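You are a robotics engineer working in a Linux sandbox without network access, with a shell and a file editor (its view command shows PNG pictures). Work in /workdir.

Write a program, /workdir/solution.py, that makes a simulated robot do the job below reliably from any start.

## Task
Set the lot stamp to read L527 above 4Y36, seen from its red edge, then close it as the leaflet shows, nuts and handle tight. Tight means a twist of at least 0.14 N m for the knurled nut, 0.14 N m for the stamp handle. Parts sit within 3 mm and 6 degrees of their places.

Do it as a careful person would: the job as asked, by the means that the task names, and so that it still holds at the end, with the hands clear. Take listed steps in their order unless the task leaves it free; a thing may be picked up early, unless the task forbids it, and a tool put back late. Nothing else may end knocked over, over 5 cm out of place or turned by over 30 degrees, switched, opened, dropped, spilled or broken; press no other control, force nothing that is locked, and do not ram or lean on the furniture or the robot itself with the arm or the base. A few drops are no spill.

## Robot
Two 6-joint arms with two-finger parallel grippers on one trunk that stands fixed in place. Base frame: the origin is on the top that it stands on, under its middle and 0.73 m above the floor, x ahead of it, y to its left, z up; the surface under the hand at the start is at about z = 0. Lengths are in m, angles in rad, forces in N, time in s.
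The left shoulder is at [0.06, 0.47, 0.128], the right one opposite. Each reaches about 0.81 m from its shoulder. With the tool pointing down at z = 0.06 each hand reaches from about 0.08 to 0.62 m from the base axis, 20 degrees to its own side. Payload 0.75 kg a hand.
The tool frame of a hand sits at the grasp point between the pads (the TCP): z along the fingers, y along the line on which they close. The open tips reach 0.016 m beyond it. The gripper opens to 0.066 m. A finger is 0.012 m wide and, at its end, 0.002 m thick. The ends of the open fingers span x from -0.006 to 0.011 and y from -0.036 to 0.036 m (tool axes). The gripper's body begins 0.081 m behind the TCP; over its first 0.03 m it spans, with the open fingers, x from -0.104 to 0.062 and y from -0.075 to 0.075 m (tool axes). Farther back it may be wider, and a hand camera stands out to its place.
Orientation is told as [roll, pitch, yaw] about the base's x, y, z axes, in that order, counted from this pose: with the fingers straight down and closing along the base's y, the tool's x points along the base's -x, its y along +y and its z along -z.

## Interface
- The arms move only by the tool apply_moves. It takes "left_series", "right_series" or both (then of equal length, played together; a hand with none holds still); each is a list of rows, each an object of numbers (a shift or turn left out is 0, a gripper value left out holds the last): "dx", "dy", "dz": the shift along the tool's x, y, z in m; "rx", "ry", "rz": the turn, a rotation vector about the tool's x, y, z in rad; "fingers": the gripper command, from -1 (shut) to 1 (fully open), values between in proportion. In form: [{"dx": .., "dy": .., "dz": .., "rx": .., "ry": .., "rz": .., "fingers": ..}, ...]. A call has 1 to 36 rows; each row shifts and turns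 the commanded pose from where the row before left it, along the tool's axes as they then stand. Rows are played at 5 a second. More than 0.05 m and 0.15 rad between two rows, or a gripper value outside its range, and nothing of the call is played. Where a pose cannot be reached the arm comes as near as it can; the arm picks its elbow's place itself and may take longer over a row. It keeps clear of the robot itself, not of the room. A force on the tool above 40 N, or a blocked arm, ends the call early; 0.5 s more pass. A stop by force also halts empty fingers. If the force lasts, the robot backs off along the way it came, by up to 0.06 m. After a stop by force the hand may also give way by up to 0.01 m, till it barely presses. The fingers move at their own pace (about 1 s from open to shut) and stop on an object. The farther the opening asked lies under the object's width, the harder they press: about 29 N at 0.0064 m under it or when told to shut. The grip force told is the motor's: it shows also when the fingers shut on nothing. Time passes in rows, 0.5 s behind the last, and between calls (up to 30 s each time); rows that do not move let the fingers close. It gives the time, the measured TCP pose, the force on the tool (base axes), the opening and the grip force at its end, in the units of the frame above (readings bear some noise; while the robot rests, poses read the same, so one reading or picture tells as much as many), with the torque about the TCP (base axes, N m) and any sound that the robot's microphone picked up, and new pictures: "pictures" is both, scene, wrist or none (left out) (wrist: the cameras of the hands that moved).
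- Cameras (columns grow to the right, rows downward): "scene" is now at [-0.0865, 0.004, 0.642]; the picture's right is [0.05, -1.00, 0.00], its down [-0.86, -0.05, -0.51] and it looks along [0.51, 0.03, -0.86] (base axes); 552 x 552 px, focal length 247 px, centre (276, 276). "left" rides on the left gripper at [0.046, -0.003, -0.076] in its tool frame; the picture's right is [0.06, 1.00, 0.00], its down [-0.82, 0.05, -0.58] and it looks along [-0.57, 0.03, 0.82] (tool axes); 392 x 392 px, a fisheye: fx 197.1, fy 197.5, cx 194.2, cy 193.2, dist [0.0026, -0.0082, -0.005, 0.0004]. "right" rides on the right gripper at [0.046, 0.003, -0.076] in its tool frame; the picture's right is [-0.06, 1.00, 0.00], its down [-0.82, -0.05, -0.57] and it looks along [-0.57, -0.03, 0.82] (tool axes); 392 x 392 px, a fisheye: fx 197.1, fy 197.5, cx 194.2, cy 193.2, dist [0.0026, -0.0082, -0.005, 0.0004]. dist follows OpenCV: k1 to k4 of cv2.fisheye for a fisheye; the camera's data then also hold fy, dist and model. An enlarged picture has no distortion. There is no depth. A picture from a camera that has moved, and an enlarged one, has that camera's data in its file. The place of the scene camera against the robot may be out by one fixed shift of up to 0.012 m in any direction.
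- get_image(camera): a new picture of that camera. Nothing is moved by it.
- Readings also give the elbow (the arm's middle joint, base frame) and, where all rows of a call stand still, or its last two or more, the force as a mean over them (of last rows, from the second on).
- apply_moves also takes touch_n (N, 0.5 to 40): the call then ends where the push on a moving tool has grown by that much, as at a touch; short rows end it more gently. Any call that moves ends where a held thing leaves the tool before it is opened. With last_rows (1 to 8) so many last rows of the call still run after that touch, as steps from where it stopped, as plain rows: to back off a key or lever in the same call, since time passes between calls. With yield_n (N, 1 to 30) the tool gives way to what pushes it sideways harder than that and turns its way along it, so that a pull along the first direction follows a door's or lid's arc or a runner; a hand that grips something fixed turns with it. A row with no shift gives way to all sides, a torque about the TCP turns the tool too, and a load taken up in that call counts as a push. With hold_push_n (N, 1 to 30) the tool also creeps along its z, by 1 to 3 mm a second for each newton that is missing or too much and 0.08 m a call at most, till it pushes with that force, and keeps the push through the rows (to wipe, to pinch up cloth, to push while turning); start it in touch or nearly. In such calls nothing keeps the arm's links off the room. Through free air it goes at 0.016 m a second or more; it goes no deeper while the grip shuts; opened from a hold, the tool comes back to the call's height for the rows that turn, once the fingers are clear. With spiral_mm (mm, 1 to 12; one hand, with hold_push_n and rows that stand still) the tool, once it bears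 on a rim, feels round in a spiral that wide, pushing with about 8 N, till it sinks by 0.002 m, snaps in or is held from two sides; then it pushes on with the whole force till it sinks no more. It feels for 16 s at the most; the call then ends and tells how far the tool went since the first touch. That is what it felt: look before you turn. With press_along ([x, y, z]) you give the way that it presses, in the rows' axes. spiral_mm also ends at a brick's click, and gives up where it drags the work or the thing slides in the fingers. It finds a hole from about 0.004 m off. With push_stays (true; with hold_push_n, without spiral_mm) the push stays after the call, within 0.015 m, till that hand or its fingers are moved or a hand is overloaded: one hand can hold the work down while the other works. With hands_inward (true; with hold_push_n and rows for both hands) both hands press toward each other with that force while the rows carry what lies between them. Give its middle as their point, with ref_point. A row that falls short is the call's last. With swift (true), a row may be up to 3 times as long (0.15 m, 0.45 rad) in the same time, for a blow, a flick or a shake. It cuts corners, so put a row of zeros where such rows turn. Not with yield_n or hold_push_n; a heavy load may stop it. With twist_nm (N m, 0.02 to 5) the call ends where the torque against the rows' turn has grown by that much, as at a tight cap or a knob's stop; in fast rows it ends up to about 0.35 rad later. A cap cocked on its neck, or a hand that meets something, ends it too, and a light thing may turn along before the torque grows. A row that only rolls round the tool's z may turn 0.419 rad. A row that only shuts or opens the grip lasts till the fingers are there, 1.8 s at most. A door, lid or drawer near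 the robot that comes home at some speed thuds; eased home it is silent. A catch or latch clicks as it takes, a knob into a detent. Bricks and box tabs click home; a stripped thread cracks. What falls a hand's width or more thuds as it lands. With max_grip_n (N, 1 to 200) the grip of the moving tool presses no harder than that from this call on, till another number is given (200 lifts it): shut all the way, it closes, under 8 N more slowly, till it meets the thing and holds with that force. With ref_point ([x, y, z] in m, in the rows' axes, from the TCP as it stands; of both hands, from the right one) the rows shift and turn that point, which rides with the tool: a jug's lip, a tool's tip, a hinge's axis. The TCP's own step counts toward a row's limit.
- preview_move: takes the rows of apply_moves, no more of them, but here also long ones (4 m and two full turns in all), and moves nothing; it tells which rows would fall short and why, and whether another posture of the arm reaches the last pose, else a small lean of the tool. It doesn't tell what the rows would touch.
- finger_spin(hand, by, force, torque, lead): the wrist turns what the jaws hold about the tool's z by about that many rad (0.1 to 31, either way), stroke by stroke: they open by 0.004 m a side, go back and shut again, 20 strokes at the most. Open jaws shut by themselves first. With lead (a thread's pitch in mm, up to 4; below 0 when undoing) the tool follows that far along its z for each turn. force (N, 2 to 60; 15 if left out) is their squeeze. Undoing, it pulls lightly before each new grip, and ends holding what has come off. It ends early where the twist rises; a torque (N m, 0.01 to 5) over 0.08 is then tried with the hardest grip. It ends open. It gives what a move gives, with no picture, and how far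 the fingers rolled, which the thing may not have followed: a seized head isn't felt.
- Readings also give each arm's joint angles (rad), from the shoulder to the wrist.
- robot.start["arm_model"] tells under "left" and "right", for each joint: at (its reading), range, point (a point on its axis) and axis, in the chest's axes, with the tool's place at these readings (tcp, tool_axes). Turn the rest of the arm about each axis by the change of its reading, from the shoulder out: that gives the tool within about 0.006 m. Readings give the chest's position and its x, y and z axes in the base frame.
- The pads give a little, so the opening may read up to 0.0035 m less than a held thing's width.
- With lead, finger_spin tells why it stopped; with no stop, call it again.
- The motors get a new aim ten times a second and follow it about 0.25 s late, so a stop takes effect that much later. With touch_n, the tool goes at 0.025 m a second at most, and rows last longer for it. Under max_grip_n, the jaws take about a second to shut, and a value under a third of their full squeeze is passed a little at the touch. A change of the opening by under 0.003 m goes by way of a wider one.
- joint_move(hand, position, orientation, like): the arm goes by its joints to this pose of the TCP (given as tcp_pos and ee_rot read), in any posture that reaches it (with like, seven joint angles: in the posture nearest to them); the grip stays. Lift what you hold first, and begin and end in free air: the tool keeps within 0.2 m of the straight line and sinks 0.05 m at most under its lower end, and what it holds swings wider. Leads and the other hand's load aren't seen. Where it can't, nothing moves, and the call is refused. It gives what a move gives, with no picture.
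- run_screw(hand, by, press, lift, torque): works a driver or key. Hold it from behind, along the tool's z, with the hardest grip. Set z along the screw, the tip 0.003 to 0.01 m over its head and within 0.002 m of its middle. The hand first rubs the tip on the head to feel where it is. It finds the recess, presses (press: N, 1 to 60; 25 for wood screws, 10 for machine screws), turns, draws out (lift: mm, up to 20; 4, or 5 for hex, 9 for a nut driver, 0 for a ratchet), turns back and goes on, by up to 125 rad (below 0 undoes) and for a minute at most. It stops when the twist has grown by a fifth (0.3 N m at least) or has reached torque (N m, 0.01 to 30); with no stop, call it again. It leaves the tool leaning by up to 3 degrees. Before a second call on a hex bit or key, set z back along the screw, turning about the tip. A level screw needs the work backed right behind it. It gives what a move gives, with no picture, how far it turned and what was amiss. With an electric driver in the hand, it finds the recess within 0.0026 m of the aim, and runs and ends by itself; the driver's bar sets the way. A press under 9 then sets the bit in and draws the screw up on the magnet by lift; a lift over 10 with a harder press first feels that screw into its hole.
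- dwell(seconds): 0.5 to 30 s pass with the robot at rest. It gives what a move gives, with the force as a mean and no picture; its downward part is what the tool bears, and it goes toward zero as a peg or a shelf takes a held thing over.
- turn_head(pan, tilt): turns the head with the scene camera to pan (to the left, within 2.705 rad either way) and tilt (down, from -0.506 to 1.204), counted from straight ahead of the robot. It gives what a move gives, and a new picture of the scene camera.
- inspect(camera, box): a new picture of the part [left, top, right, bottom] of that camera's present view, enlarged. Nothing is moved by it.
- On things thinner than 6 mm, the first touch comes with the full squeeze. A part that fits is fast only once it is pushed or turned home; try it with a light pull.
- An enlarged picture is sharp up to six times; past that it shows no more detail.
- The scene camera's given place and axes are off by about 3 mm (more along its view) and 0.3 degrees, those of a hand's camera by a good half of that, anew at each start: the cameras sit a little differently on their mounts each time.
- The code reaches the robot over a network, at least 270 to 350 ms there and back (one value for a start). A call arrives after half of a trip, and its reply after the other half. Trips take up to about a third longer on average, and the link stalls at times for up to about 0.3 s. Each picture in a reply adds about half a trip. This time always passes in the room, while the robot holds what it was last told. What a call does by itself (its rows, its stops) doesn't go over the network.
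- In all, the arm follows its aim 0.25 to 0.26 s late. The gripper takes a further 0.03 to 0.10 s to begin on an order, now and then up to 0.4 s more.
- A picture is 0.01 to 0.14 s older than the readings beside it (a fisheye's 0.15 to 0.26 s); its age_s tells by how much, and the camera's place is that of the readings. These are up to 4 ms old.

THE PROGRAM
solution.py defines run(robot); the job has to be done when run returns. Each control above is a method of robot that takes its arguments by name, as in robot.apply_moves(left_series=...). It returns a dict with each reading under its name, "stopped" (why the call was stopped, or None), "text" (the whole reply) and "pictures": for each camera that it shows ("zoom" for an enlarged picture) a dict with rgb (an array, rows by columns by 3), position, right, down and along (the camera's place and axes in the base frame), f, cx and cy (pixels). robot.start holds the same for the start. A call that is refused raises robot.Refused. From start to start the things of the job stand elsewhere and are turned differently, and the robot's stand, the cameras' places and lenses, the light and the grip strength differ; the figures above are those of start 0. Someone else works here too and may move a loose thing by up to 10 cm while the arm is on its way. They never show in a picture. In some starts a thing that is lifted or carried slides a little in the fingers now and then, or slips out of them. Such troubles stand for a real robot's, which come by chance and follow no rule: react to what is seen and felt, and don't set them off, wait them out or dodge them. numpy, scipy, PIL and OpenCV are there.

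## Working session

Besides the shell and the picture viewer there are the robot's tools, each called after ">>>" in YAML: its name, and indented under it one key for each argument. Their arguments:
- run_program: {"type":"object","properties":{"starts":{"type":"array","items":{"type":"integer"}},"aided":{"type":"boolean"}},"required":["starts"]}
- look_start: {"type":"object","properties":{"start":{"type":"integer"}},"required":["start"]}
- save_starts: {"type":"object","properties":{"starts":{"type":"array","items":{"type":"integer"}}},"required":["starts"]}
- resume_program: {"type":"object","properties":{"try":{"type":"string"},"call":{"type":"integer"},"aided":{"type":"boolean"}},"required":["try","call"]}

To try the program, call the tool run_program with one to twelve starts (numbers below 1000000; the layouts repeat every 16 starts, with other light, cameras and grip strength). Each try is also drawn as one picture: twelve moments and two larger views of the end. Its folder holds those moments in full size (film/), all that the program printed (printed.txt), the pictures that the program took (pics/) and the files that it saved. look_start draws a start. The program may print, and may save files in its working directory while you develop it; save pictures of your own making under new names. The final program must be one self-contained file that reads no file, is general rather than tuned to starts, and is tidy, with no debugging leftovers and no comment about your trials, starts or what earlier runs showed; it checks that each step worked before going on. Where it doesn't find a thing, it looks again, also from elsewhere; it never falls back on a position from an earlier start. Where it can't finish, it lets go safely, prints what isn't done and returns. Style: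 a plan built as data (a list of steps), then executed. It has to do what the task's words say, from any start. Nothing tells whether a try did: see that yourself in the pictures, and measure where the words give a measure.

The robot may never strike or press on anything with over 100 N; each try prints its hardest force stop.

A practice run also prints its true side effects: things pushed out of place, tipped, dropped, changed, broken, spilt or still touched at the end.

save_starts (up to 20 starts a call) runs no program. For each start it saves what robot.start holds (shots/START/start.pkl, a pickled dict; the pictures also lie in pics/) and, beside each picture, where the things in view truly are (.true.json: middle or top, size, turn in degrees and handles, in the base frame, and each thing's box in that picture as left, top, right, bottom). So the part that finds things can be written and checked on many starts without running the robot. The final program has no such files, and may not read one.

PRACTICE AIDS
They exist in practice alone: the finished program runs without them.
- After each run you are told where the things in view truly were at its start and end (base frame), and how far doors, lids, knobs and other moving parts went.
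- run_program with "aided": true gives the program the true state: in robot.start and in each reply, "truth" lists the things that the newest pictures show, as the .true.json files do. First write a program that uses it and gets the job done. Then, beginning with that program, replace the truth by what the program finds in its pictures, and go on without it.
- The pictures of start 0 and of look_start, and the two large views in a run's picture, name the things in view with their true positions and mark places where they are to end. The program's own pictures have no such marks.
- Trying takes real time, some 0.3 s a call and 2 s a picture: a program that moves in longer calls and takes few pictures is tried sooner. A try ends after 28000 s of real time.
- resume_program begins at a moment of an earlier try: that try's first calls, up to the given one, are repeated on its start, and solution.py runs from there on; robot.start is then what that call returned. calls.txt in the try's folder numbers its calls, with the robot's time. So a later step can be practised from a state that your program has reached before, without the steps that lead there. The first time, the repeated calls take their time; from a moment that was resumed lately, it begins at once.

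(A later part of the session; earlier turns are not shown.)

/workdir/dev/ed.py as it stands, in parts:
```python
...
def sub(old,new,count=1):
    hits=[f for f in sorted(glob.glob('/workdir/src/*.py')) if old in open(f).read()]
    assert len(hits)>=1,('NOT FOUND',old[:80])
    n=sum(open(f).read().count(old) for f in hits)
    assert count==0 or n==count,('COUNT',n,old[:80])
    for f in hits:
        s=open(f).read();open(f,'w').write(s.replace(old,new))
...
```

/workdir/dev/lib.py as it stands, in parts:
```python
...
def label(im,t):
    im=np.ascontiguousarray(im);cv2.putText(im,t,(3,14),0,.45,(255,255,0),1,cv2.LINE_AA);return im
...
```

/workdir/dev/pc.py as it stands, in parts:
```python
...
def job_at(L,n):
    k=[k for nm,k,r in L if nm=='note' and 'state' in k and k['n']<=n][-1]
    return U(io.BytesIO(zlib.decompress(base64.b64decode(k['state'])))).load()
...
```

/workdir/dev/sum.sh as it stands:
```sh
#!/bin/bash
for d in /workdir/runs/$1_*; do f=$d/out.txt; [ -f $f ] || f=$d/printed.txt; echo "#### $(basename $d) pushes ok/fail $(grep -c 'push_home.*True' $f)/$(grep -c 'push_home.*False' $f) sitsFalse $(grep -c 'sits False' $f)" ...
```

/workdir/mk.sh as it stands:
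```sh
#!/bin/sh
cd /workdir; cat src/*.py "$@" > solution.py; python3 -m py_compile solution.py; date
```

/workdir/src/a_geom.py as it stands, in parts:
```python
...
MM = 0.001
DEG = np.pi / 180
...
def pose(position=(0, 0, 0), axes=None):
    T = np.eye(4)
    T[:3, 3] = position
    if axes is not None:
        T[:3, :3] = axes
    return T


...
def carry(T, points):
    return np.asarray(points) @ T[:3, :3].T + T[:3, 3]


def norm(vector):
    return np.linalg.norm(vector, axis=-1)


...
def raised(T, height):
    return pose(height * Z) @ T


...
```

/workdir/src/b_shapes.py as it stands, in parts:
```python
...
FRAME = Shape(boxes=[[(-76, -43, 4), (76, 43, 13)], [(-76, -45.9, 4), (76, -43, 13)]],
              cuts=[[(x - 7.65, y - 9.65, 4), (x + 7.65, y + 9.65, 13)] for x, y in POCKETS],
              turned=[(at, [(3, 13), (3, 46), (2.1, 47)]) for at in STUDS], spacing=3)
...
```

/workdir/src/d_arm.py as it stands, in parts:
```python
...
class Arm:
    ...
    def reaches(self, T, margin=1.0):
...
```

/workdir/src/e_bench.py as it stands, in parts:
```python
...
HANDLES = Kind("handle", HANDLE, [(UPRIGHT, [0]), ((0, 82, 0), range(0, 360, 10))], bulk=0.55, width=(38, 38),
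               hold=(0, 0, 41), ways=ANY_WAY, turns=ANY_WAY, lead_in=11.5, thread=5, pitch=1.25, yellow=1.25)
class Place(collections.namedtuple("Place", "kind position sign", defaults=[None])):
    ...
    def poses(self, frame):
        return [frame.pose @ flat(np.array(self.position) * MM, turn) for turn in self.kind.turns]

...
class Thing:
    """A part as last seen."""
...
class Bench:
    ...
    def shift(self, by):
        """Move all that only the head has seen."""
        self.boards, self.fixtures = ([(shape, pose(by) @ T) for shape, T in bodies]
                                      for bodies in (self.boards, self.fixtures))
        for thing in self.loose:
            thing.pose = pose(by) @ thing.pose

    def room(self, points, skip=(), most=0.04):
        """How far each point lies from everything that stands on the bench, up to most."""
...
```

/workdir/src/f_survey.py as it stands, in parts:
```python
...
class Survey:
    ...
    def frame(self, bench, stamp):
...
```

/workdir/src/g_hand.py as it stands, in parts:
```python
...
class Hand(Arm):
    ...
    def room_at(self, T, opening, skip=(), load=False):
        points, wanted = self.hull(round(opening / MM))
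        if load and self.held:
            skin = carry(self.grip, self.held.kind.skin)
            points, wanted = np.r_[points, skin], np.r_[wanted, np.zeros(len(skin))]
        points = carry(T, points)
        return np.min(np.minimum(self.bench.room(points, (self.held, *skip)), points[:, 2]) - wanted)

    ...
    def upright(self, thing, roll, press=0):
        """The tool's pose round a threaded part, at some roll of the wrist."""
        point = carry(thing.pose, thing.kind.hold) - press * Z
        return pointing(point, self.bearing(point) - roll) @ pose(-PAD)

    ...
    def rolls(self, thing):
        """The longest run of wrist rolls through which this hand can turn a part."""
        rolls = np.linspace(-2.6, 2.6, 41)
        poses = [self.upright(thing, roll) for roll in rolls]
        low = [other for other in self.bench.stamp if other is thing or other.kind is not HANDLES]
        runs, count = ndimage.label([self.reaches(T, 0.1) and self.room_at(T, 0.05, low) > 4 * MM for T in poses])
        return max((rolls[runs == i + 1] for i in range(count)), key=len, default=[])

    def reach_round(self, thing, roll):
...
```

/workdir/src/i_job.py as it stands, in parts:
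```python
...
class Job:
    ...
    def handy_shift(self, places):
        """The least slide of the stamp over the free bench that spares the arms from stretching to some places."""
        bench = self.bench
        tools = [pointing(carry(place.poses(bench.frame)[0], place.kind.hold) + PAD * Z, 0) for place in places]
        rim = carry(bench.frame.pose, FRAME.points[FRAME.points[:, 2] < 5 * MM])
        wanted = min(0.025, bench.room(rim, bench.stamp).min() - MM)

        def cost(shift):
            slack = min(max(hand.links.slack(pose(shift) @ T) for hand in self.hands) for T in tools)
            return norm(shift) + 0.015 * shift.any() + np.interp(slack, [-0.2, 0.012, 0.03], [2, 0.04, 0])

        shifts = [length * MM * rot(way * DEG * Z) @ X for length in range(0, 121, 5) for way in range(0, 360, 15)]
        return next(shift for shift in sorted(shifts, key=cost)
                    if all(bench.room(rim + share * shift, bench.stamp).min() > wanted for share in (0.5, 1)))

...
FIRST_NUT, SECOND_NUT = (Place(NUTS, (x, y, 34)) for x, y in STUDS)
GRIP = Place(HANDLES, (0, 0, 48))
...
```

```bash
cd /workdir && cat src/b_shapes.py src/d_arm.py
```

```text
# ---------------------------------------------------------------- shapes of the parts

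class Shape:
    """A rigid body of boxes, box-shaped cuts and turned profiles, given in millimetres."""

    RAY = np.r_[0.3, 0.7, 1.2, 2, 3, 4, np.arange(5.5, 30, 2), np.arange(31, 75, 4)] * MM

    def __init__(self, boxes=(), cuts=(), turned=(), bores=(), spacing=2.0):
        self.spacing = spacing * MM
        self.boxes = [np.array(b, float) * MM for b in boxes]
        self.cuts = [np.array(b, float) * MM for b in cuts]
        self.turned = [(np.array(at, float) * MM, np.array(rz, float) * MM) for at, rz in turned]
        edges = [edge for box in self.boxes + self.cuts for edge in self.box_edges(box)]
        edges += [self.ring(at, r, z) for at, profile in self.turned for r, z in profile]
        edges += [self.ring(np.array(at) * MM, r * MM, z * MM) for at, r, z in bores]
        self.points, self.tangents = (np.concatenate(part) for part in zip(*edges))
        self.low, self.high = self.points.min(0), self.points.max(0)
        self.middle = (self.low + self.high) / 2
        self.corners = np.array(list(itertools.product(*zip(self.low, self.high))))

    def line(self, a, b):
        count = max(1, round(norm(b - a) / self.spacing))
        share = (np.arange(count)[:, None] + 0.5) / count
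        return a + share * (b - a), np.tile(unit(b - a), (count, 1))

    def ring(self, at, radius, z):
        count = max(12, round(2 * np.pi * radius / self.spacing))
        angle = np.arange(count)[:, None] * 2 * np.pi / count
        return (np.r_[at, z] + radius * (np.cos(angle) * X + np.sin(angle) * Y),
                np.cos(angle) * Y - np.sin(angle) * X)

    def box_edges(self, box):
        corners = np.array(list(itertools.product(*box.T)))
        return [self.line(a, b) for a, b in itertools.combinations(corners, 2)
                if np.count_nonzero(a != b) == 1]

    def solid(self, points, margin=-0.02 * MM):
        x, y, z = np.moveaxis(points, -1, 0)

        def within(box, extra):
            (x0, y0, z0), (x1, y1, z1) = box[0] - extra, box[1] + extra
            return (x > x0) & (x < x1) & (y > y0) & (y < y1) & (z > z0) & (z < z1)

        inside = np.zeros(x.shape, bool)
        for box in self.boxes:
            inside |= within(box, margin)
        for cut in self.cuts:
            inside &= ~within(cut, np.array([-margin, -margin, 1]))
        for at, profile in self.turned:
            radius = np.interp(z, profile[:, 1], profile[:, 0])
            inside |= ((np.hypot(x - at[0], y - at[1]) < radius + margin)
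                       & (z > profile[0, 1] - margin) & (z < profile[-1, 1] + margin))
        return inside

    def hides(self, points, eye, margin=-0.02 * MM):
        """Whether the body stands between each of some points and the eye."""
        toward = unit(eye - points) + 1e-12
        entry = np.minimum((self.low - MM - points) / toward, (self.high + MM - points) / toward).max(1).clip(0, 1)
        rays = points[:, None] + (entry[:, None] + self.RAY)[..., None] * toward[:, None]
        near = np.all((rays > self.low - 3 * MM) & (rays < self.high + 3 * MM), axis=-1)
        near[near] = self.solid(rays[near], margin)
        return near.any(1)

    def outline(self, eye):
        """Points and tangents of the edges and rims that show from eye."""
        edges = [(self.points, self.tangents)]
        for at, profile in self.turned:
            toward = eye[:2] - at
            for (r0, z0), (r1, z1) in zip(profile, profile[1:]):
                cosine = (r0 + (r1 - r0) / (z1 - z0) * (eye[2] - z0)) / max(norm(toward), 1e-9)
                for side in (-1, 1) if abs(cosine) < 1 else ():
                    angle = np.arctan2(toward[1], toward[0]) + side * np.arccos(cosine)
                    out = np.cos(angle) * X + np.sin(angle) * Y
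                    edges.append(self.line(np.r_[at, z0] + r0 * out, np.r_[at, z1] + r1 * out))
        points, tangents = (np.concatenate(part) for part in zip(*edges))
        shown = ~self.hides(points, eye)
        return points[shown], tangents[shown]

    def distance(self, points):
        """How far points lie outside the body, with cuts and waists taken as filled."""
        excesses = [np.abs(points - box.mean(0)) - np.ptp(box, axis=0) / 2 for box in self.boxes]
        for at, profile in self.turned:
            bottom, top = profile[[0, -1], 1]
            excesses.append(np.c_[norm(points[:, :2] - at) - profile[:, 0].max(),
                                  np.abs(points[:, 2] - (top + bottom) / 2) - (top - bottom) / 2])
        return np.min([norm(np.maximum(e, 0)) + np.minimum(e.max(1), 0) for e in excesses], axis=0)


class Lines(Shape):
    """Edges that always show, given as chains of corners."""

    def __init__(self, chains, spacing):
        self.spacing = spacing * MM
        edges = [self.line(a, b) for chain in chains for a, b in zip(chain, chain[1:])]
        self.points, self.tangents = (np.concatenate(part) for part in zip(*edges))
        self.middle = self.points.mean(0)

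    def outline(self, eye):
        return self.points, self.tangents


class Fingers(Lines):
    """The two fingers at one opening, in the tool's axes: their silhouette and their cross-sections."""

    RIM = np.array([(15.1, 16.2, -15), (9.3, 1.7, 16), (9.3, 0, 16), (-0.8, 0, 16), (-11.4, 2.9, -15)]) * MM
    SECTIONS = np.array([(-81, -25, 25, 6, 33), (-56, -25, 34, 5, 33), (-42, -21, 22, 5, 29),
                         (16, -0.8, 9.3, 0, 1.7)]) * MM

    def __init__(self, opening):
        self.opening = opening
        super().__init__(self.pair(self.RIM), spacing=2)

    def pair(self, points):
        return [(points + self.opening / 2 * Y) * [1, side, 1] for side in (-1, 1)]

    def skin(self, heights):
        """Points round each finger at the given heights in millimetres."""
        points = []
        for z in np.array(heights) * MM:
            x0, x1, y0, y1 = (np.interp(z, self.SECTIONS[:, 0], side) for side in self.SECTIONS.T[1:])
            points += [(x, y, z) for x in np.linspace(x0, x1, 2 + int((x1 - x0) / 0.009)) for y in (y0, y1)]
        return self.pair(np.array(points))


POCKETS = [(x, y) for y in (22, -22) for x in (-34.5, -11.5, 11.5, 34.5)]
STUDS = [(-62, 0), (62, 0)]
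STUD = Shape(turned=[((0, 0), [(3, 0), (3, 12), (2.1, 13)])], spacing=0.8)
FRAME = Shape(boxes=[[(-76, -43, 4), (76, 43, 13)], [(-76, -45.9, 4), (76, -43, 13)]],
              cuts=[[(x - 7.65, y - 9.65, 4), (x + 7.65, y + 9.65, 13)] for x, y in POCKETS],
              turned=[(at, [(3, 13), (3, 46), (2.1, 47)]) for at in STUDS], spacing=3)
TYPE = Shape(boxes=[[(-9, -11, 13), (9, 11, 28)], [(-7, -9, 3), (7, 9, 13)]], spacing=1.6)
PLATE = Shape(boxes=[[(-76, -40, 1), (76, 40, 6)]], bores=[(at, 3.7, 6) for at in STUDS], spacing=3,
              turned=[((0, 0), [(13, 6), (13, 20)]), ((0, 0), [(4, 20), (4, 31), (3, 32)])])
NUT = Shape(turned=[((0, 0), [(7, 0), (7, 3)]), ((0, 0), [(11, 3), (11, 13)])],
            bores=[((0, 0), 3.3, z) for z in (0, 13)], spacing=1.6)
COLLAR_ON_TOP = Shape(turned=[((0, 0), [(7, 13), (7, 16)])], spacing=1)
HANDLE = Shape(turned=[((0, 0), [(14, 0), (14, 15), (10.5, 25), (19, 34), (19, 49), (11, 58)])], spacing=2.5)
BOARD = Shape(boxes=[[(-145, -135, 0), (145, 135, 8)]], spacing=8)
RAILS = Shape(boxes=[[(x - 16.5, -115, 8), (x + 16.5, 115, 14)] for x in (-85, 0, 85)], spacing=8)
LEAFLET = Shape(boxes=[[(0, -210, 0), (110, 210, 297)]], spacing=50)
LEAFLET_LEAN = pose(axes=rot(27 * DEG * Y))
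LEAFLET_FOOT = Lines([carry(LEAFLET_LEAN, [(0, -0.21, 0.08), (0, -0.21, 0), (0, 0.21, 0), (0, 0.21, 0.08)])], spacing=8)
WALL = Shape(boxes=[[(0, -900, 0), (100, 900, 900)], [(-150, -900, 420), (0, 900, 900)]], spacing=500)
MAST = Shape(boxes=[[(-75, -30, 0), (30, 30, 600)]], turned=[((0, 0), [(56, 0), (56, 50)])], spacing=20)
ARM_BASE = Shape(turned=[((0, 0), [(110, 0), (110, 8)]), ((0, 0), [(68, 8), (68, 165)])], spacing=20)
ARM_FOOT = np.array([(103.5, 20, 6), (103.5, -39, 6), (103.5, -39, 0), (43.5, -99, 0), (-41.5, -99, 0),
                     (-75, -65.5, 0)]) * MM
PALM = Shape(boxes=[[(-22, -72, -108), (25, 72, -81)], [(-22, -24, -108), (62, 24, -78)],
                    [(0, -72, -108), (1, 72, -81)], [(-112, -24, -150), (-22, 24, -94)],
                    [(-28, -38, -225), (35, 38, -108)]], spacing=14)


# ---------------------------------------------------------------- the arms

DOWN = np.diag([-1.0, 1.0, -1.0])
FULL_OPENING, MOST_ROWS = 0.066, 36


class Setback(Exception):
    """A step did not go as meant; it can be tried again after a fresh look."""


def pointing(position, yaw, lean=(0, 0, 0)):
    return pose(position, rot(lean) @ rot(yaw * Z) @ DOWN)


def read_pose(position, angles):
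    return pose(position, Rotation.from_euler("xyz", angles).as_matrix() @ DOWN)


class Linkage:
    """The kinematics of one arm, from the model that the robot gives of itself."""

    JOINTS = [0, 1, 3, 4, 5, 6]

    def __init__(self, model, chest):
        self.axes = unit(np.array(model["axis"])[self.JOINTS])
        self.points = np.array(model["point"])[self.JOINTS] + chest
        self.limits = np.array(model["range"])[self.JOINTS]
        self.tool = pose(model["tcp"] + chest, Rotation.from_matrix(np.array(model["tool_axes"]).T).as_matrix())
        self.tool, self.points, self.axes = self.chain(-np.array(model["at"])[self.JOINTS])
        self.shoulder, elbow, wrist = self.points[[1, 2, 4]]
        self.upper, self.fore = elbow - self.shoulder, wrist - elbow
        self.wrist = carry(inv(self.tool), wrist)

    def chain(self, q):
        T, points, axes = np.eye(4), [], []
        for angle, point, axis in zip(q, self.points, self.axes):
            points.append(carry(T, point))
            axes.append(T[:3, :3] @ axis)
            turn = rot(angle * axis)
            T = T @ pose(point - turn @ point, turn)
        return T @ self.tool, np.array(points), np.array(axes)

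    def forward(self, q):
        return self.chain(q)[0]

    def jacobian(self, q, point=None):
        T, points, axes = self.chain(q)
        return np.hstack([np.cross(axes, (T[:3, 3] if point is None else point) - points), axes]).T

    def slack(self, T):
        """How much farther the wrist could be stretched from the shoulder."""
        return norm(self.upper) + norm(self.fore) - norm(carry(T, self.wrist) - self.shoulder)

    def rough(self, T):
        """The elbow-up joint angles for a tool pose, in closed form."""
        x, y, z = carry(T, self.wrist) - self.shoulder
        a, b, span = norm(self.upper), norm(self.fore), norm([x, y, z])
        rise = np.arctan2(z, np.hypot(x, y))
        upper = rise + np.arccos(np.clip((a * a + span * span - b * b) / (2 * a * span), -1, 1))
        fore = rise - np.arccos(np.clip((b * b + span * span - a * a) / (2 * b * span), -1, 1))
        q = np.zeros(6)
        q[0] = np.arctan2(y, x) * np.sign(self.axes[0, 2])
        q[1] = np.arctan2(self.upper[2], self.upper[0]) - upper
        q[2] = np.arctan2(self.fore[2], self.fore[0]) - fore - q[1]
        along = unit(self.fore)
        basis = np.stack([along, Y, np.cross(along, Y)], axis=1)
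        arm = rot(q[0] * self.axes[0]) @ rot((q[1] + q[2]) * Y)
        hand = basis.T @ arm.T @ T[:3, :3] @ self.tool[:3, :3].T @ basis
        q[3] = np.arctan2(hand[1, 0], -hand[2, 0]) * np.sign(self.axes[3] @ along)
        q[4] = np.arccos(np.clip(hand[0, 0], -1, 1))
        q[5] = np.arctan2(hand[0, 1], hand[0, 2]) * np.sign(self.axes[5] @ along)
        return q

    def inverse(self, T):
        q = self.rough(T)
        for _ in range(2):
            jacobian = self.jacobian(q)
            q += np.linalg.solve(jacobian.T @ jacobian + 1e-5 * np.eye(6), jacobian.T @ gap(T, self.forward(q)))
        return q


class Arm:
    """One arm with its camera. Poses are true ones: the readings mended by the calibration."""

    SAG = np.array([0, 50.5, 23, 30, 25, 0]) * 1e-3           # of each joint, for a metre of lever
    FRICTION = np.array([2.4, 4.9, 7, 2.2, 3.3, 3.1]) * 1e-3  # by how much it trails its command,
    DRAG = np.array([0, 0.63, 0, 0, 0, 0])                    # and by which share of its sag more
    burden = 0                                                # the sag that a load adds

    def __init__(self, robot, name):
        self.robot, self.name = robot, name
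        start = robot.start
        self.links = Linkage(start["arm_model"][name], np.array(start["chest position"]))
        self.mirror = np.array([1, np.sign(self.links.shoulder[1]), 1])
        self.offsets = np.zeros(6)
        self.take(start)
        self.command = self.reading
        self.lens = start["pictures"][name]
        self.read_mount = self.seen_mount = self.mount = inv(self.reading) @ camera_pose(self.lens)
        self.mount_doubt = 1.5 * MM

    def take(self, reply):
        def value(key):
            return np.array(reply[f"{self.name}_{key}"])

        self.reply = reply
        self.reading = read_pose(value("tcp_pos"), value("ee_rot"))
        self.opening, self.twist = float(value("gripper_width")), -value("wrist_torque") @ self.reading[:3, 2]
        self.q = self.links.inverse(self.reading)

    @property
    def tool(self):
        return self.links.forward(self.q + self.offsets)

    def joints_for(self, T):
        return self.links.inverse(T) - self.offsets

    def lead(self, q, direction):
        """By how much the joints' command has to lead them, as they go in some direction."""
        lever = -self.links.jacobian(q, carry(self.links.forward(q), self.links.wrist / 2))[2]
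        sag = (self.SAG + self.burden) * lever
        return direction * (self.FRICTION + self.DRAG * sag) - sag

    def base_room(self, q):
        """How much farther the hand keeps from the arm's own base than the robot demands."""
        T = self.links.forward(q)
        outward = (T[:3, 3] - self.links.shoulder) * [1, 1, 0]
        lean = -np.arcsin(T[:3, 2] @ unit(outward))
        return norm(outward) - np.interp(abs(q[5]), [0, 0.5, 1], [0.14, 0.168, 0.178]) + 0.045 * lean

    def reaches(self, T, margin=1.0):
        q = self.links.rough(T) - self.offsets
        low, high = self.links.limits.T
        close_in = norm((T[:3, 3] - self.links.shoulder)[:2]) < 0.25
        ahead, aside, _ = carry(T, self.links.wrist) * self.mirror
        round_mast = ahead < 0.06 and aside < 0.1
        return (self.links.slack(T) > 0.012 * margin and abs(q[3]) < 2.2 and q[4] > 0.25 and not round_mast
                and np.all((q > low + 0.1 * margin) & (q < high - 0.1 * margin))
                and (not close_in or min(map(self.base_room, (q, q + self.offsets))) > 0.012 * (margin - 0.2)))

    def send(self, commands, opening=None, rest=0):
        """Play commanded poses as rows, which the robot takes to four decimals, then rest for some rows."""
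        rows, aims = [], [self.command]
        for target in commands:
            start, way = aims[-1], gap(target, aims[-1])
            count = int(max(norm(way[:3]) / 0.048, norm(way[3:]) / 0.145)) + 1
            for i in range(count):
                row = gap(inv(aims[-1]) @ nudged(start, way * (i + 1) / count), np.eye(4)).round(4)
                rows.append(dict(zip(("dx", "dy", "dz", "rx", "ry", "rz"), row.tolist())))
                aims.append(aims[-1] @ nudged(np.eye(4), row))
        rows += [{} for _ in range(rest)]
        if opening is not None:
            rows[0]["fingers"] = float(np.clip(2 * opening / FULL_OPENING - 1, -1, 1))
        for i in range(0, len(rows), MOST_ROWS):
            self.take(self.robot.apply_moves(**{f"{self.name}_series": rows[i:i + MOST_ROWS]}))
            self.command = aims[:i + MOST_ROWS + 1][-1]
            trouble = self.trouble()
            if trouble:
                self.relax()
                raise Setback(f"the {self.name} arm {trouble}")

    def trouble(self):
        lag = gap(self.command, self.reading)
        if self.reply["stopped"]:
            return str(self.reply["stopped"])
        if "out of reach" in self.reply["text"] or norm(lag[:3]) > 0.07 or norm(lag[3:]) > 0.5:
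            return "fell short of its aim"
        return None

    def anchor(self, T):
        """Set the commanded pose outright; rows only count from it, and so let it drift."""
        position, angles = T[:3, 3].round(4), Rotation.from_matrix(T[:3, :3] @ DOWN).as_euler("xyz").round(3)
        with contextlib.suppress(self.robot.Refused):
            self.take(self.robot.joint_move(hand=self.name, position=position.tolist(), orientation=angles.tolist(),
                                            like=list(map(float, self.reply[f"{self.name}_joint angles"]))))
            self.command = self.reading if self.reply["stopped"] else read_pose(position, angles)

    def relax(self):
        """Have the arm hold itself where it is, whatever its command was."""
        self.command = self.reading
        self.anchor(self.links.forward(self.q + self.lead(self.q, 0)))

    def drive(self, postures, rest=1, opening=None):
        """Follow joint postures; a joint that need not move is left to its friction."""
        last, direction, commands = self.q, np.zeros(6), []
        for q in postures:
            moving = np.abs(q - last) > 0.6e-3
            direction, last = np.where(moving, np.sign(q - last), direction), np.where(moving, q, last)
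            commands.append(self.links.forward(last + self.lead(q, direction)))
        self.send(commands, opening, rest)

    def line(self, target, step=0.015, start=None):
        start = self.tool if start is None else start
        way = gap(target, start)
        count = int(max(norm(way[:3]) / step, norm(way[3:]) / 0.1)) + 1
        shares = np.r_[0.15, np.arange(1, count + 1)] / count
        return [nudged(start, way * share) for share in shares]

    def follow(self, poses, **options):
        self.drive([self.joints_for(T) for T in poses], **options)

    def go(self, target, step=0.015, **options):
        self.follow(self.line(target, step), **options)

    def settle(self, target, within=0.8 * MM, tries=3):
        for _ in range(tries):
            miss = gap(target, self.tool)
            if norm(miss[:2]) < within and abs(miss[2]) < 1.5 * within and norm(miss[3:]) < 0.7 * DEG:
                break
            self.follow([target])

    def trim(self, point, miss):
        """Shift a point of the tool a little sideways, and turn it, with the fine wrist joints alone."""
        change, level = np.zeros(6), [0, 1, 5]
        change[3:] = np.linalg.solve(self.links.jacobian(self.q + self.offsets, point)[level, 3:], miss[level])
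        before = self.q
        for share in (0.8, 1.8, 3):                # a joint may stick
            self.drive([before + share * change], rest=0)
            if np.abs(self.q - before)[3:].max() > 1.2e-3:
                break

    def set_fingers(self, opening):
        self.send([], opening=opening, rest=2)

    def zoom(self, points, margin=8):
        """An enlarged picture of this hand's camera that frames the given points."""
        local = carry(inv(self.tool @ self.mount), points)
        off_axis = np.minimum(np.arctan2(norm(local[:, :2]), local[:, 2]), 52 * DEG)
        pixels = [self.lens["cx"], self.lens["cy"]] + self.lens["f"] * unit(local[:, :2]) * off_axis[:, None]
        size = len(self.lens["rgb"])
        half = np.clip(np.ptp(pixels, axis=0).max() / 2 + margin, size / 10, 0.31 * size)
        middle = np.clip((pixels.min(0) + pixels.max(0)) / 2, 0.07 * size + half, 0.93 * size - half)
        box = [int(v) for v in np.r_[middle - half, middle + half]]
        return self.robot.inspect(camera=self.name, box=box)["pictures"]["zoom"]

    def look(self, points, grain=0):
        """A view of some points without the fingers, blurred till detail of the size of grain is gone."""
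        picture = self.zoom(points)
        camera = self.tool @ self.mount
        scale = picture["f"] / norm(points.mean(0) - camera[:3, 3])
        view = View(picture, camera, blur=max(1.0 if picture["f"] < 700 else 1.3, grain * scale))
        for finger in Fingers(self.opening).skin([16, -42]) + Fingers(self.opening).skin([-42, -50, -56, -65]):
            view.blank(carry(self.tool, finger), 3 + 0.004 * view.f)
        return view

    def find_fingers(self):
        """Tell from the fingers' silhouette where the camera sits on its mount."""
        fingers = Fingers(self.opening)
        view = View(self.zoom(carry(self.tool, fingers.points)), self.read_mount, blur=1.0)
        view.smooth = np.minimum(view.smooth, 110)
        spread = [2 * MM] * 3 + [1e-4] * 3
        starts = [pose(np.array(shift) * MM) for shift in itertools.product((-2, 2), repeat=3)]
        fit = max((refine(view, fingers, T, spread, reach=0.03 * view.f, prior=np.eye(4)) for T in starts),
                  key=lambda fit: fit.match)
        if fit.match > 0.6:
            self.seen_mount = self.mount = inv(fit.pose) @ self.read_mount
            self.mount_doubt = 0.3 * MM
        return fit.match > 0.6

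    def viewing(self, point, distance, yaw, lean, ahead):
        """The tool pose from which the camera has a point at that distance, ahead of straight below it."""
        T = pointing([0, 0, 0], yaw, lean)
        return pose(point - carry(T, self.mount[:3, 3] + distance * rot(-ahead * Y) @ Z)) @ T

    def bearing(self, point):
        x, y = point[:2] - self.links.shoulder[:2]
        return np.arctan2(y, x)

    def calibrate(self, sightings, prior, spread):
        """Find the joints' offsets and the camera's place from fits of one thing at rest; gives its pose."""
        doubt = np.r_[np.array([2, 2, 2, 3, 3, 4]) * DEG, [self.mount_doubt] * 3, [0.2 * DEG] * 3, spread]
        floor = np.diag([0.25 * MM] * 3 + [0.12 * DEG] * 3) ** 2
        seen = [(q, inv(camera) @ fit.pose,
                 np.linalg.cholesky(np.linalg.inv(np.linalg.inv(fit.information) + floor)).T)
                for q, camera, fit in sightings]

        def unpack(x):
            x = x * doubt
            return x[:6], nudged(np.eye(4), x[6:12]) @ self.seen_mount, nudged(prior, x[12:])

        def misses(x):
            offsets, mount, T = unpack(x)
            return np.concatenate([x] + [weight @ gap(self.links.forward(q + offsets) @ mount @ local, T)
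                                         for q, local, weight in seen])

        result = least_squares(misses, np.zeros(18), loss="soft_l1", f_scale=3, max_nfev=15)
        self.offsets, self.mount, T = unpack(result.x)
        return T, np.sqrt(np.mean(result.fun[18:] ** 2))
```

```bash
cd /workdir && dev/sum.sh 027 | grep -A22 start165; ls runs/027_start165; grep -n "rolls\|turner" runs/027_start165/out.txt | head; grep -h "rolls" runs/023_start149/out.txt | head -5; tail -5 runs/027_start165/out.txt | cut -c1-300
```

```text
#### 027_start165 pushes ok/fail 10/0 sitsFalse 0
414     [414 t837] DROP back plate
414 Could not put on the back plate: the back plate has left the fingers.
508 Could not run the first nut nearly down: no hand can turn the nut.
536 Could not run the first nut nearly down: no hand can turn the nut.
568 Could not run the first nut nearly down: no hand can turn the nut.
598 Could not run the first nut nearly down: no hand can turn the nut.
628 Could not run the first nut nearly down: no hand can turn the nut.
656 Could not run the first nut nearly down: no hand can turn the nut.
688 Could not run the first nut nearly down: no hand can turn the nut.
718 Could not run the first nut nearly down: no hand can turn the nut.
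718 Not done: run the first nut nearly down; run the second nut down; ease the second nut and tighten the first; tighten the second nut; tig
#### 027_start167 pushes ok/fail 1/0 sitsFalse 0
128     [128 t270] DROP type 5
128 Could not set the 5: the type 5 has left the fingers.
187 Could not set the 5: no hand can take the type.
247 Could not set the 5: no hand can take the type.
305 Could not set the 5: no hand can take the type.
363 Could not set the 5: no hand can take the type.
419 Could not set the 5: no hand can take the type.
479 Could not set the 5: no hand can take the type.
537 Could not set the 5: no hand can take the type.
537 Not done: set the 5; set the 2; set the 7; set the 4; set the Y; set the 3; set the 6; proofread the types; put on the back plate; draw 
calls.txt
film
film.png
log.pkl
out.txt
pics
printed.txt
solution.py
    [717 t1427] examine_stamp PLATE m0.81 n280 [-0.12 -0.03 -1.49 | -0.12 -0.02 -0.44]
    [718 t1427] sits NUT m0.73 n89 [0.59 -2.11 0.88 | -0.15 -0.33 0.02]
   [718 t1427] sits True nut true knurled n [106. -37.  47.] y-109 t0
Could not run the first nut nearly down: no hand can turn the nut.
Not done: run the first nut nearly down; run the second nut down; ease the second nut and tighten the first; tighten the second nut; tighten the first nut once more; screw the handle tight
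```

```bash
cd /workdir/dev && cat > r5.py <<'E'
from pc import *
for run in sys.argv[1:]:
    L=log(run)
    ns=[k['n'] for nm,k,r in L if nm=='note' and 'state' in k]
    for n in ns[::-1]:
        J=job_at(L,n)
        if FIRST_NUT in J.fitted: break
    for place in (FIRST_NUT,SECOND_NUT,GRIP):
        t=J.fitted.get(place)
        if t is None:
            t=Thing(place.kind,raised(place.poses(J.bench.frame)[0],place.kind.thread))
        for h in J.hands:
            rolls=np.linspace(-2.6,2.6,41);poses=[h.upright(t,r) for r in rolls]
            low=[o for o in J.bench.stamp if o is t or o.kind is not HANDLES]+[o for o in J.bench.stamp if o.kind is HANDLES]
            print(run,place.kind.name,(t.pose[:3,3]/MM).round(),h.name[0],' '.join('%2d'%min(99,h.room_at(T,.05,low)/MM) if h.reaches(T,.1) else ' x' for T in poses))
E
python3 r5.py 027_start165 023_start149 027_start157 027_start159 027_start161
```

```text
Traceback (most recent call last):
  File "/workdir/dev/r5.py", line 11, in <module>
    t=Thing(place.kind,raised(place.poses(J.bench.frame)[0],place.kind.thread))
                              ~~~~~~~~~~~^^^^^^^^^^^^^^^
  File "/workdir/src/e_bench.py", line 70, in poses
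    return [frame.pose @ flat(np.array(self.position) * MM, turn) for turn in self.kind.turns]
            ^^^^^^^^^^
AttributeError: 'NoneType' object has no attribute 'pose'
```

View /workdir/runs/027_start165/film.png

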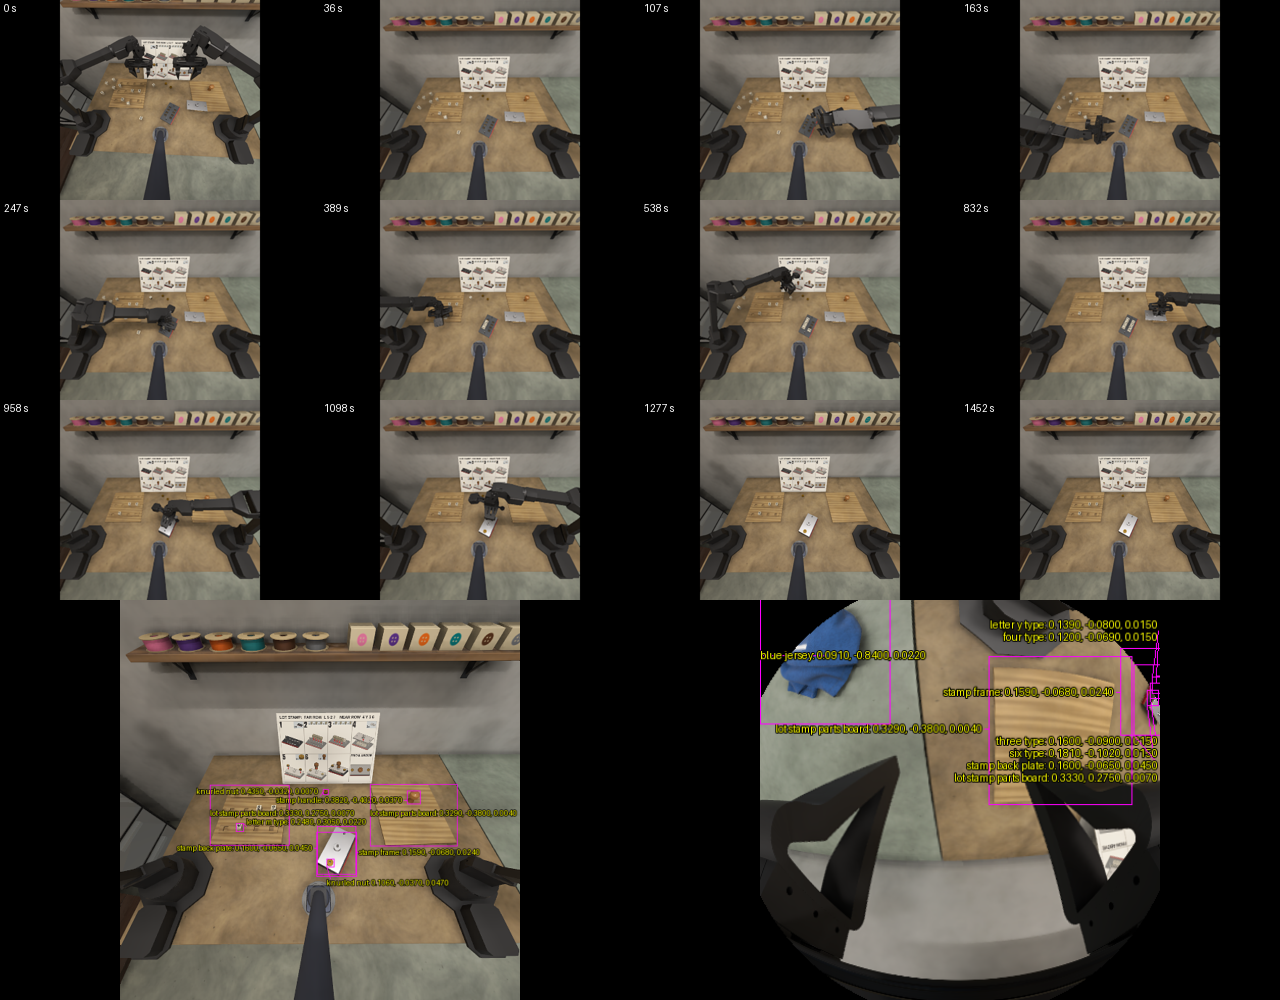

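```bash
cd /workdir/dev && cat logw.py && cat > r5.py <<'E'
from pc import *
for run in sys.argv[1:]:
    L=log(run)
    ns=[k['n'] for nm,k,r in L if nm=='note' and 'state' in k]
    J=job_at(L,ns[-1])
    print(len(ns),[str(t) for t in J.bench.stamp],(J.bench.frame.pose[:3,3]/MM).round(),[ (h.offsets/DEG).round(1) for h in J.hands])
    for place in (FIRST_NUT,SECOND_NUT,GRIP):
        t=Thing(place.kind,raised(place.poses(J.bench.frame)[0],place.kind.thread))
        for h in J.hands:
            rolls=np.linspace(-2.6,2.6,41);poses=[h.upright(t,r) for r in rolls]
            low=J.bench.stamp
            if t.pose[0,3]<.19:print(run,place.kind.name,(t.pose[:3,3]/MM).round(),h.name[0],' '.join('%2d'%min(99,h.room_at(T,.05,low)/MM) if h.reaches(T,.1) else ' x' for T in poses))
E
python3 r5.py 027_start165 023_start149 027_start157 027_start159 027_start161
```

```text
import pickle, sys, io, traceback
class Log:
    def __init__(s,robot):
        s.r=robot;s.log=[];s.start=robot.start;s.Refused=robot.Refused;s.n=0;s.t=0
        s.add('start',{},robot.start)
    def add(s,name,kw,r):
        d={k:v for k,v in r.items() if k!='pictures'};d['n']=s.n;s.t=r.get('time',s.t)
        d['pictures']={c:{k:v for k,v in p.items() if k!='rgb'} for c,p in (r.get('pictures') or {}).items()}
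        s.log.append((name,kw,d))
    def note(s,**k): s.log.append(('note',dict(k,n=s.n),{}))
    def __getattr__(s,name):
        def f(**kw):
            s.n+=1;r=getattr(s.r,name)(**kw);s.add(name,kw,r);return r
        return f
    def save(s): pickle.dump(s.log,open('log.pkl','wb'))
np.set_printoptions(precision=2,suppress=True,linewidth=200)
def show6(v): return '[%.2f %.2f %.2f | %.2f %.2f %.2f]'%(*(v[:3]/MM),*(v[3:]/DEG))
def logged(main):
    def run(robot):
        global LOG
        LOG=Log(robot);old=sys.stdout;sys.stdout=open('out.txt','w',buffering=1)
        try: main(LOG)
        except Exception: traceback.print_exc(file=sys.stdout);old.write('CRASH '+traceback.format_exc()[-300:])
        finally: sys.stdout.close();sys.stdout=old;LOG.save()
    return run
16 ['frame', 'type L', 'type 5', 'type 2', 'type 7', 'type 4', 'type Y', 'type 3', 'type 6', 'back plate'] [155. -64.  -2.] [array([ 0.4,  0.2,  0.1,  0.7, -0.8, -0.4]), array([-0.5, -0.2,  0.1,  1.7,  1.2, -1. ])]
027_start165 nut [100. -34.  38.] l -7 -5 -1  3  8  7  3  4  6  8  9  6  3  4  6  9  9  2  2 -5 -7 -4 -5 -4 -7 -8 -5 -1  4  8  0 -6 -15 -28 -32 -33 -33 -30 -20 -14 -6
027_start165 nut [100. -34.  38.] r -6 -3  1  6  4 -1 -11 -21 -32 -26 -26 -33 -24 -18 -11 -1  2 -3 -8 -6 -5 -3 -5 -7 -4  0  3  9  6  3  4  7  8  8  6  3  4  7 10  8  2
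027_start165 handle [155. -64.  51.] l 36 36 36 36 36 36 36 36 36 36 36 36 36 36 36 36 36 36 36 36 36 36 36 36 36 36 36 36 36 36 36 36 28 14  7 10 11  7 11 18 26
027_start165 handle [155. -64.  51.] r 36 36 36 36 36 24 10  8  9  9  7 13 20 29 36 36 36 36 36 36 36 36 36 36 36 36 36 36 36 36 36 36 36 36 36 36 36 36 36 36 36
20 ['frame', 'type L', 'type 5', 'type 2', 'type 7', 'type 4', 'type Y', 'type 3', 'type 6', 'back plate', 'nut', 'nut'] [155. -61.  -1.] [array([ 0.2, -0. ,  0.2,  0.7, -0.9, -0.9]), array([-0.6, -0.3,  0.1,  1.8,  1.3, -1.2])]
023_start149 nut [101. -32.  39.] l -7 -4 -1  3  9  6  4  5  7  8  8  6  4  5  7 10  7  2  0 -7 -6 -4 -4 -7 -9 -7 -4  0  4  6  0 -8 -17 -30 -30 -31 -32 -28 -20 -13 -3
023_start149 nut [101. -32.  39.] r -6 -2  1  7  2 -3 -14 -24 -30 -29 -28 -32 -22 -17 -8  1  1 -6 -8 -5 -4 -5 -7 -6 -4  0  4 10  5  4  5  7  8  7  5  4  5  7 10  6  2
023_start149 handle [155. -61.  52.] l 36 36 36 36 36 36 36 36 36 36 36 36 36 36 36 36 36 36 36 36 36 36 36 36 36 36 36 36 36 36 36 36 26 12  7 10  9  6 11 18 26
023_start149 handle [155. -61.  52.] r 36 36 36 36 36 21  9  8  9  8  8 13 20 29 36 36 36 36 36 36 36 36 36 36 36 36 36 36 36 36 36 36 36 36 36 36 36 36 36 36 36
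21 ['frame', 'type L', 'type 5', 'type 2', 'type 7', 'type Y', 'type 4', 'type 3', 'type 6', 'back plate', 'nut', 'nut'] [161.  27.   3.] [array([-0.8, -0.3,  0.2,  0.1,  0.5, -2. ]), array([ 0.7,  0. , -0.3, -1.5, -2. , -0.4])]
027_start157 nut [168. -35.  43.] l 36 36 36 36 36 36 36 36 36 36 36 36 36 36 36 36 36 36 36 36 36 36 36 36 36 36 36 36 36 36 36 26 16 16 18 17 16 18 22 29 36
027_start157 nut [168. -35.  43.] r 36 36 36 30 19 15 17 17 15 17 21 26 34 36 36 36 36 36 36 36 36 36 36 36 36 36 36 36 36 36 36 36 36 36 36 36 36 36 36 36 36
027_start157 nut [153.  88.  43.] l 36 36 36 36 36 36 36 36 36 36 36 36 36 36 36 36 36 36 36 36 36 36 36 36 36 36 36 28 19 14 17 17 14 19 32 36 36 36 36 36 36
027_start157 nut [153.  88.  43.] r 25 17 14 17 16 14 22 36 36 36 36 36 36 36 36 36 36 36 36 36 36 36 36 36 36 36 36 36 36 36 36 36 36 36 36 36 36 36 36 36 36
027_start157 handle [161.  27.  56.] l 36 36 36 36 36 36 36 36 36 36 36 36 36 36 36 36 36 36 36 36 36 36 36 36 36 36 36 36 26 18 13  9  8  9 10  8 10 22 36 36 36
027_start157 handle [161.  27.  56.] r 32 22 16 11  8  8 10  9  8 14 28 36 36 36 36 36 36 36 36 36 36 36 36 36 36 36 36 36 36 36 36 36 36 36 36 36 36 36 36 36 36
21 ['frame', 'type L', 'type 5', 'type 2', 'type 7', 'type 4', 'type Y', 'type 3', 'type 6', 'back plate', 'nut', 'nut'] [ 171. -114.   -2.] [array([-1.5, -0.1,  0.6,  2.7,  0.8, -0.6]), array([-0.9,  0.1,  0.7,  1.3, -0.8,  2.2])]
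027_start159 nut [ 109. -121.   38.] l 36 36 36 36  x  x  x  x  x  x  x  x  x  x  x  x  x  x  x  x  x  x  x  x  x  x  x  x  x  x  x  x  x  x  x  x  x  5  1  2  2
027_start159 nut [ 109. -121.   38.] r 36 36 36 36 36 36 36 36 36 31 18  6  0  3  3 -1 10 23 36 36 36 36 36 36 36 36 36 36 36 36 36 36 36 36 36 36 36 36 36 36 36
027_start159 handle [ 171. -114.   51.] l  x  x  x  x  x  x  x  x  x  x  x  x  x  x  x  x  x  x  x  x  x  x  x  x  x  x  x  x  x  x  x  x  x  x  x  x  x  x  x  x  x
027_start159 handle [ 171. -114.   51.] r 36 36 36 36 36 36 36 36 36 36 36 36 36 36 36 36 36 36 36 36 36 36 36 36 36 36 36 36 36 36 36 36 36 36 36 36 36 36 36 36 36
21 ['frame', 'type L', 'type 5', 'type 2', 'type 7', 'type 4', 'type Y', 'type 3', 'type 6', 'back plate', 'nut', 'nut'] [177. -46.  -1.] [array([ 0. , -0.5,  0.2, -1.1,  0.7,  3.4]), array([-0.4, -0.2, -0.1,  1.5, -0.8, -2.8])]
027_start161 nut [141. -97.  39.] l 36 36 36 36 36 36 36 36 36 36 36 36 36 36 36 36 36 36 36 36 36 36 36 36 36 36 36 36 36 36 36 36 36 36 26 12  7 10  9  7 15
027_start161 nut [141. -97.  39.] r 36 36 36 36 36 36 36 27 13  7 11 10  7 14 24 36 36 36 36 36 36 36 36 36 36 36 36 36 36 36 36 36 36 36 36 36 36 36 36 36 36
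027_start161 handle [177. -46.  52.] l 36 36 36 36 36 36 36 36 36 36 36 36 36 36 36 36 36 36 36 36 36 36 36 36 36 36 36 36 36 36 36 36 30 25 27 28 25 27 31 36 36
027_start161 handle [177. -46.  52.] r 36 36 36 36 31 25 27 28 25 27 31 36 36 36 36 36 36 36 36 36 36 36 36 36 36 36 36 36 36 36 36 36 36 36 36 36 36 36 36 36 36
```

```bash
cd /workdir && cp -r src src_bak7 && cd dev && cat ed.py && python3 - <<'E'
from ed import *
sub('''        """The least slide of the stamp over the free bench that spares the arms from stretching to some places."""
''','''        """The least slide of the stamp over the free bench that gives easy reach and room to turn at some places."""
''')
sub('''            return norm(shift) + 0.015 * shift.any() + np.interp(slack, [-0.2, 0.012, 0.03], [2, 0.04, 0])
''','''            room = bench.room(palms + shift, bench.things, most=0.1).min()
            return (norm(shift) + 0.015 * shift.any() + np.interp(slack, [-0.2, 0.012, 0.03], [2, 0.04, 0])
                    + np.interp(room, [0, 0.078, 0.092], [1, 0.04, 0]))
''')
sub('''        rim = carry(bench.frame.pose, FRAME.points[FRAME.points[:, 2] < 5 * MM])
''','''        palms = np.array([carry(T, -0.1 * Z) for T in tools])
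        rim = carry(bench.frame.pose, FRAME.points[FRAME.points[:, 2] < 5 * MM])
''')
sub('''        runs, count = ndimage.label([self.reaches(T, 0.1) and self.room_at(T, 0.05, low) > 4 * MM for T in poses])
        return max((rolls[runs == i + 1] for i in range(count)), key=len, default=[])
''','''        room = np.array([self.room_at(T, 0.05, low) if self.reaches(T, 0.1) else -np.inf for T in poses])
        for least in (4, 2, 0):
            runs, count = ndimage.label(room > least * MM)
            longest = max((rolls[runs == i + 1] for i in range(count)), key=len, default=[])
            if len(longest) > 8:
                break
        return longest
''')
E
cd .. && ./mk.sh dev/logw.py dev/tracew.py && cd dev && cat sv.py | head -40 && (python3 kin.py 5 15 & python3 kin.py 13 3; wait)
```

```text
import glob
def sub(old,new,count=1):
    hits=[f for f in sorted(glob.glob('/workdir/src/*.py')) if old in open(f).read()]
    assert len(hits)>=1,('NOT FOUND',old[:80])
    n=sum(open(f).read().count(old) for f in hits)
    assert count==0 or n==count,('COUNT',n,old[:80])
    for f in hits:
        s=open(f).read();open(f,'w').write(s.replace(old,new))
def between(a,b,new):
    hits=[f for f in sorted(glob.glob('/workdir/src/*.py')) if a in open(f).read()]
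    assert len(hits)==1,(hits,a)
    s=open(hits[0]).read();assert s.count(a)==1,a
    i=s.index(a);j=s.index(b,i+len(a)) if b else len(s)
    open(hits[0],'w').write(s[:i]+new+s[j:])
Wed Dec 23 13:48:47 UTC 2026
from lib import *
import time
SIGN=dict(two='2',three='3',four='4',five='5',six='6',seven='7',eight='8',nine='9',l='L',y='Y',m='M')
RUNS=[f'015_start{s}' for s in (32,34,36,38,39,40,41,42,43,47)]
class Replay:
    def __init__(s,run,after=0):
        F=sorted(glob.glob(f'/workdir/runs/{run}/pics/*.png'),key=lambda p:int(os.path.basename(p).split('_')[0]))
        i=[i for i,f in enumerate(F) if 'scene' in f and not os.path.basename(f).startswith('000')][after];s.F=iter(F[i:])
    def turn_head(s,**k):return {'pictures':{'scene':pic(next(s.F))}}
    def inspect(s,**k):return {'pictures':{'zoom':pic(next(s.F))}}
def top(run,after=0):
    c=f'/tmp/top_{run}_{after}.pkl'
    if not os.path.exists(c):
        v=overhead(Replay(run,after));pickle.dump((dict(rgb=v.rgb.clip(0,255).round().astype(np.uint8),f=v.f,cx=v.centre[0]+.5,cy=v.centre[1]+.5),v.camera),open(c,'wb'))
    return View(*pickle.load(open(c,'rb')))
def alltruth(run):
    out=[]
    for n,k,r in log(run):
        tr=r.get('truth') or [];tr=tr['things'] if isinstance(tr,dict) else tr
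        for t in tr:
            if 'centre' in t and not any(o['name']==t['name'] and norm(np.subtract(o['centre'],t['centre']))<.004 for o in out):out.append(t)
    return out
def old(run):
    c=f'/tmp/top_{run}_0.pkl'
    if os.path.exists(c):return
    M=mosaic(pics(run));camera=pose(M["position"], np.stack([-Y, -X, -Z], axis=1));cy,cx=(BENCH_HIGH-camera[:2,3])*OVERHEAD_SCALE;h,w=((BENCH_HIGH-BENCH_LOW)*OVERHEAD_SCALE).astype(int);j=dict(f=camera[2,3]*OVERHEAD_SCALE,cx=cx,cy=cy)
    j['rgb']=cv2.warpPerspective(M['rgb'],lens_matrix(j)@camera[:3,:3].T@camera_pose(M)[:3,:3]@np.linalg.inv(lens_matrix(M)),(w,h),flags=cv2.INTER_CUBIC);pickle.dump((j,camera),open(c,'wb'))
13 views [8, 7] t1802 calls 735 pics 173 cpu 29 L:L | 5:L | typ:L>(0.27 0.00)/45,45 | typ:L>(0.32 0.03)/60,30 s3 | 2:L | 7:L | 4:L | Y:R | 3:L | 6:L>(0.27 0.00) | 6:R | bac:R | shift [0. 0.] | nut:L | l5.2 | nut:R>(0.28 -0.00) | nut:L | l5.2 | han:R | r4.0
5 views [7, 8] t1734 calls 718 pics 171 cpu 30 L:L | 5:L | 2:L | 7:L | 4:L | Y:L | 3:L>(0.27 0.00) | 3:R | 6:L>(0.27 0.00) | 6:R | bac:R | shift [15.  0.] | nut:R | r3.4 | nut:R | r5.2 | han:R | r5.2
3 views [8, 8] t1778 calls 730 pics 175 cpu 32 L:L | 5:L | 2:L | 7:L | 4:L | Y:L | 3:L | typ:L>(0.30 0.00)/45,45 | 6:L | bac:R>(0.15 0.12)/15,15 | bac:L | shift [-12.  22.] | nut:L | l5.2 | nut:R>(0.26 0.00) | nut:L | l5.2 | han:R>(0.25 0.00) | han:L | l5.2
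15 views [6, 8] t1933 calls 811 pics 182 cpu 37 L:L>(0.25 0.00) | L:R | 5:R | 2:L>(0.25 0.00) | 2:R | 7:L>(0.25 0.00) | 7:R | 4:R | Y:L>(0.25 0.00) | Y:R | 3:L>(0.25 0.00) | 3:R | 6:R | bac:R>(0.16 0.03)/15,15 | bac:R | shift [0. 0.] | nut:R | r5.2 | nut:L>(0.26 0.00) | nut:R | r3.1 | han:R | r5.2
```

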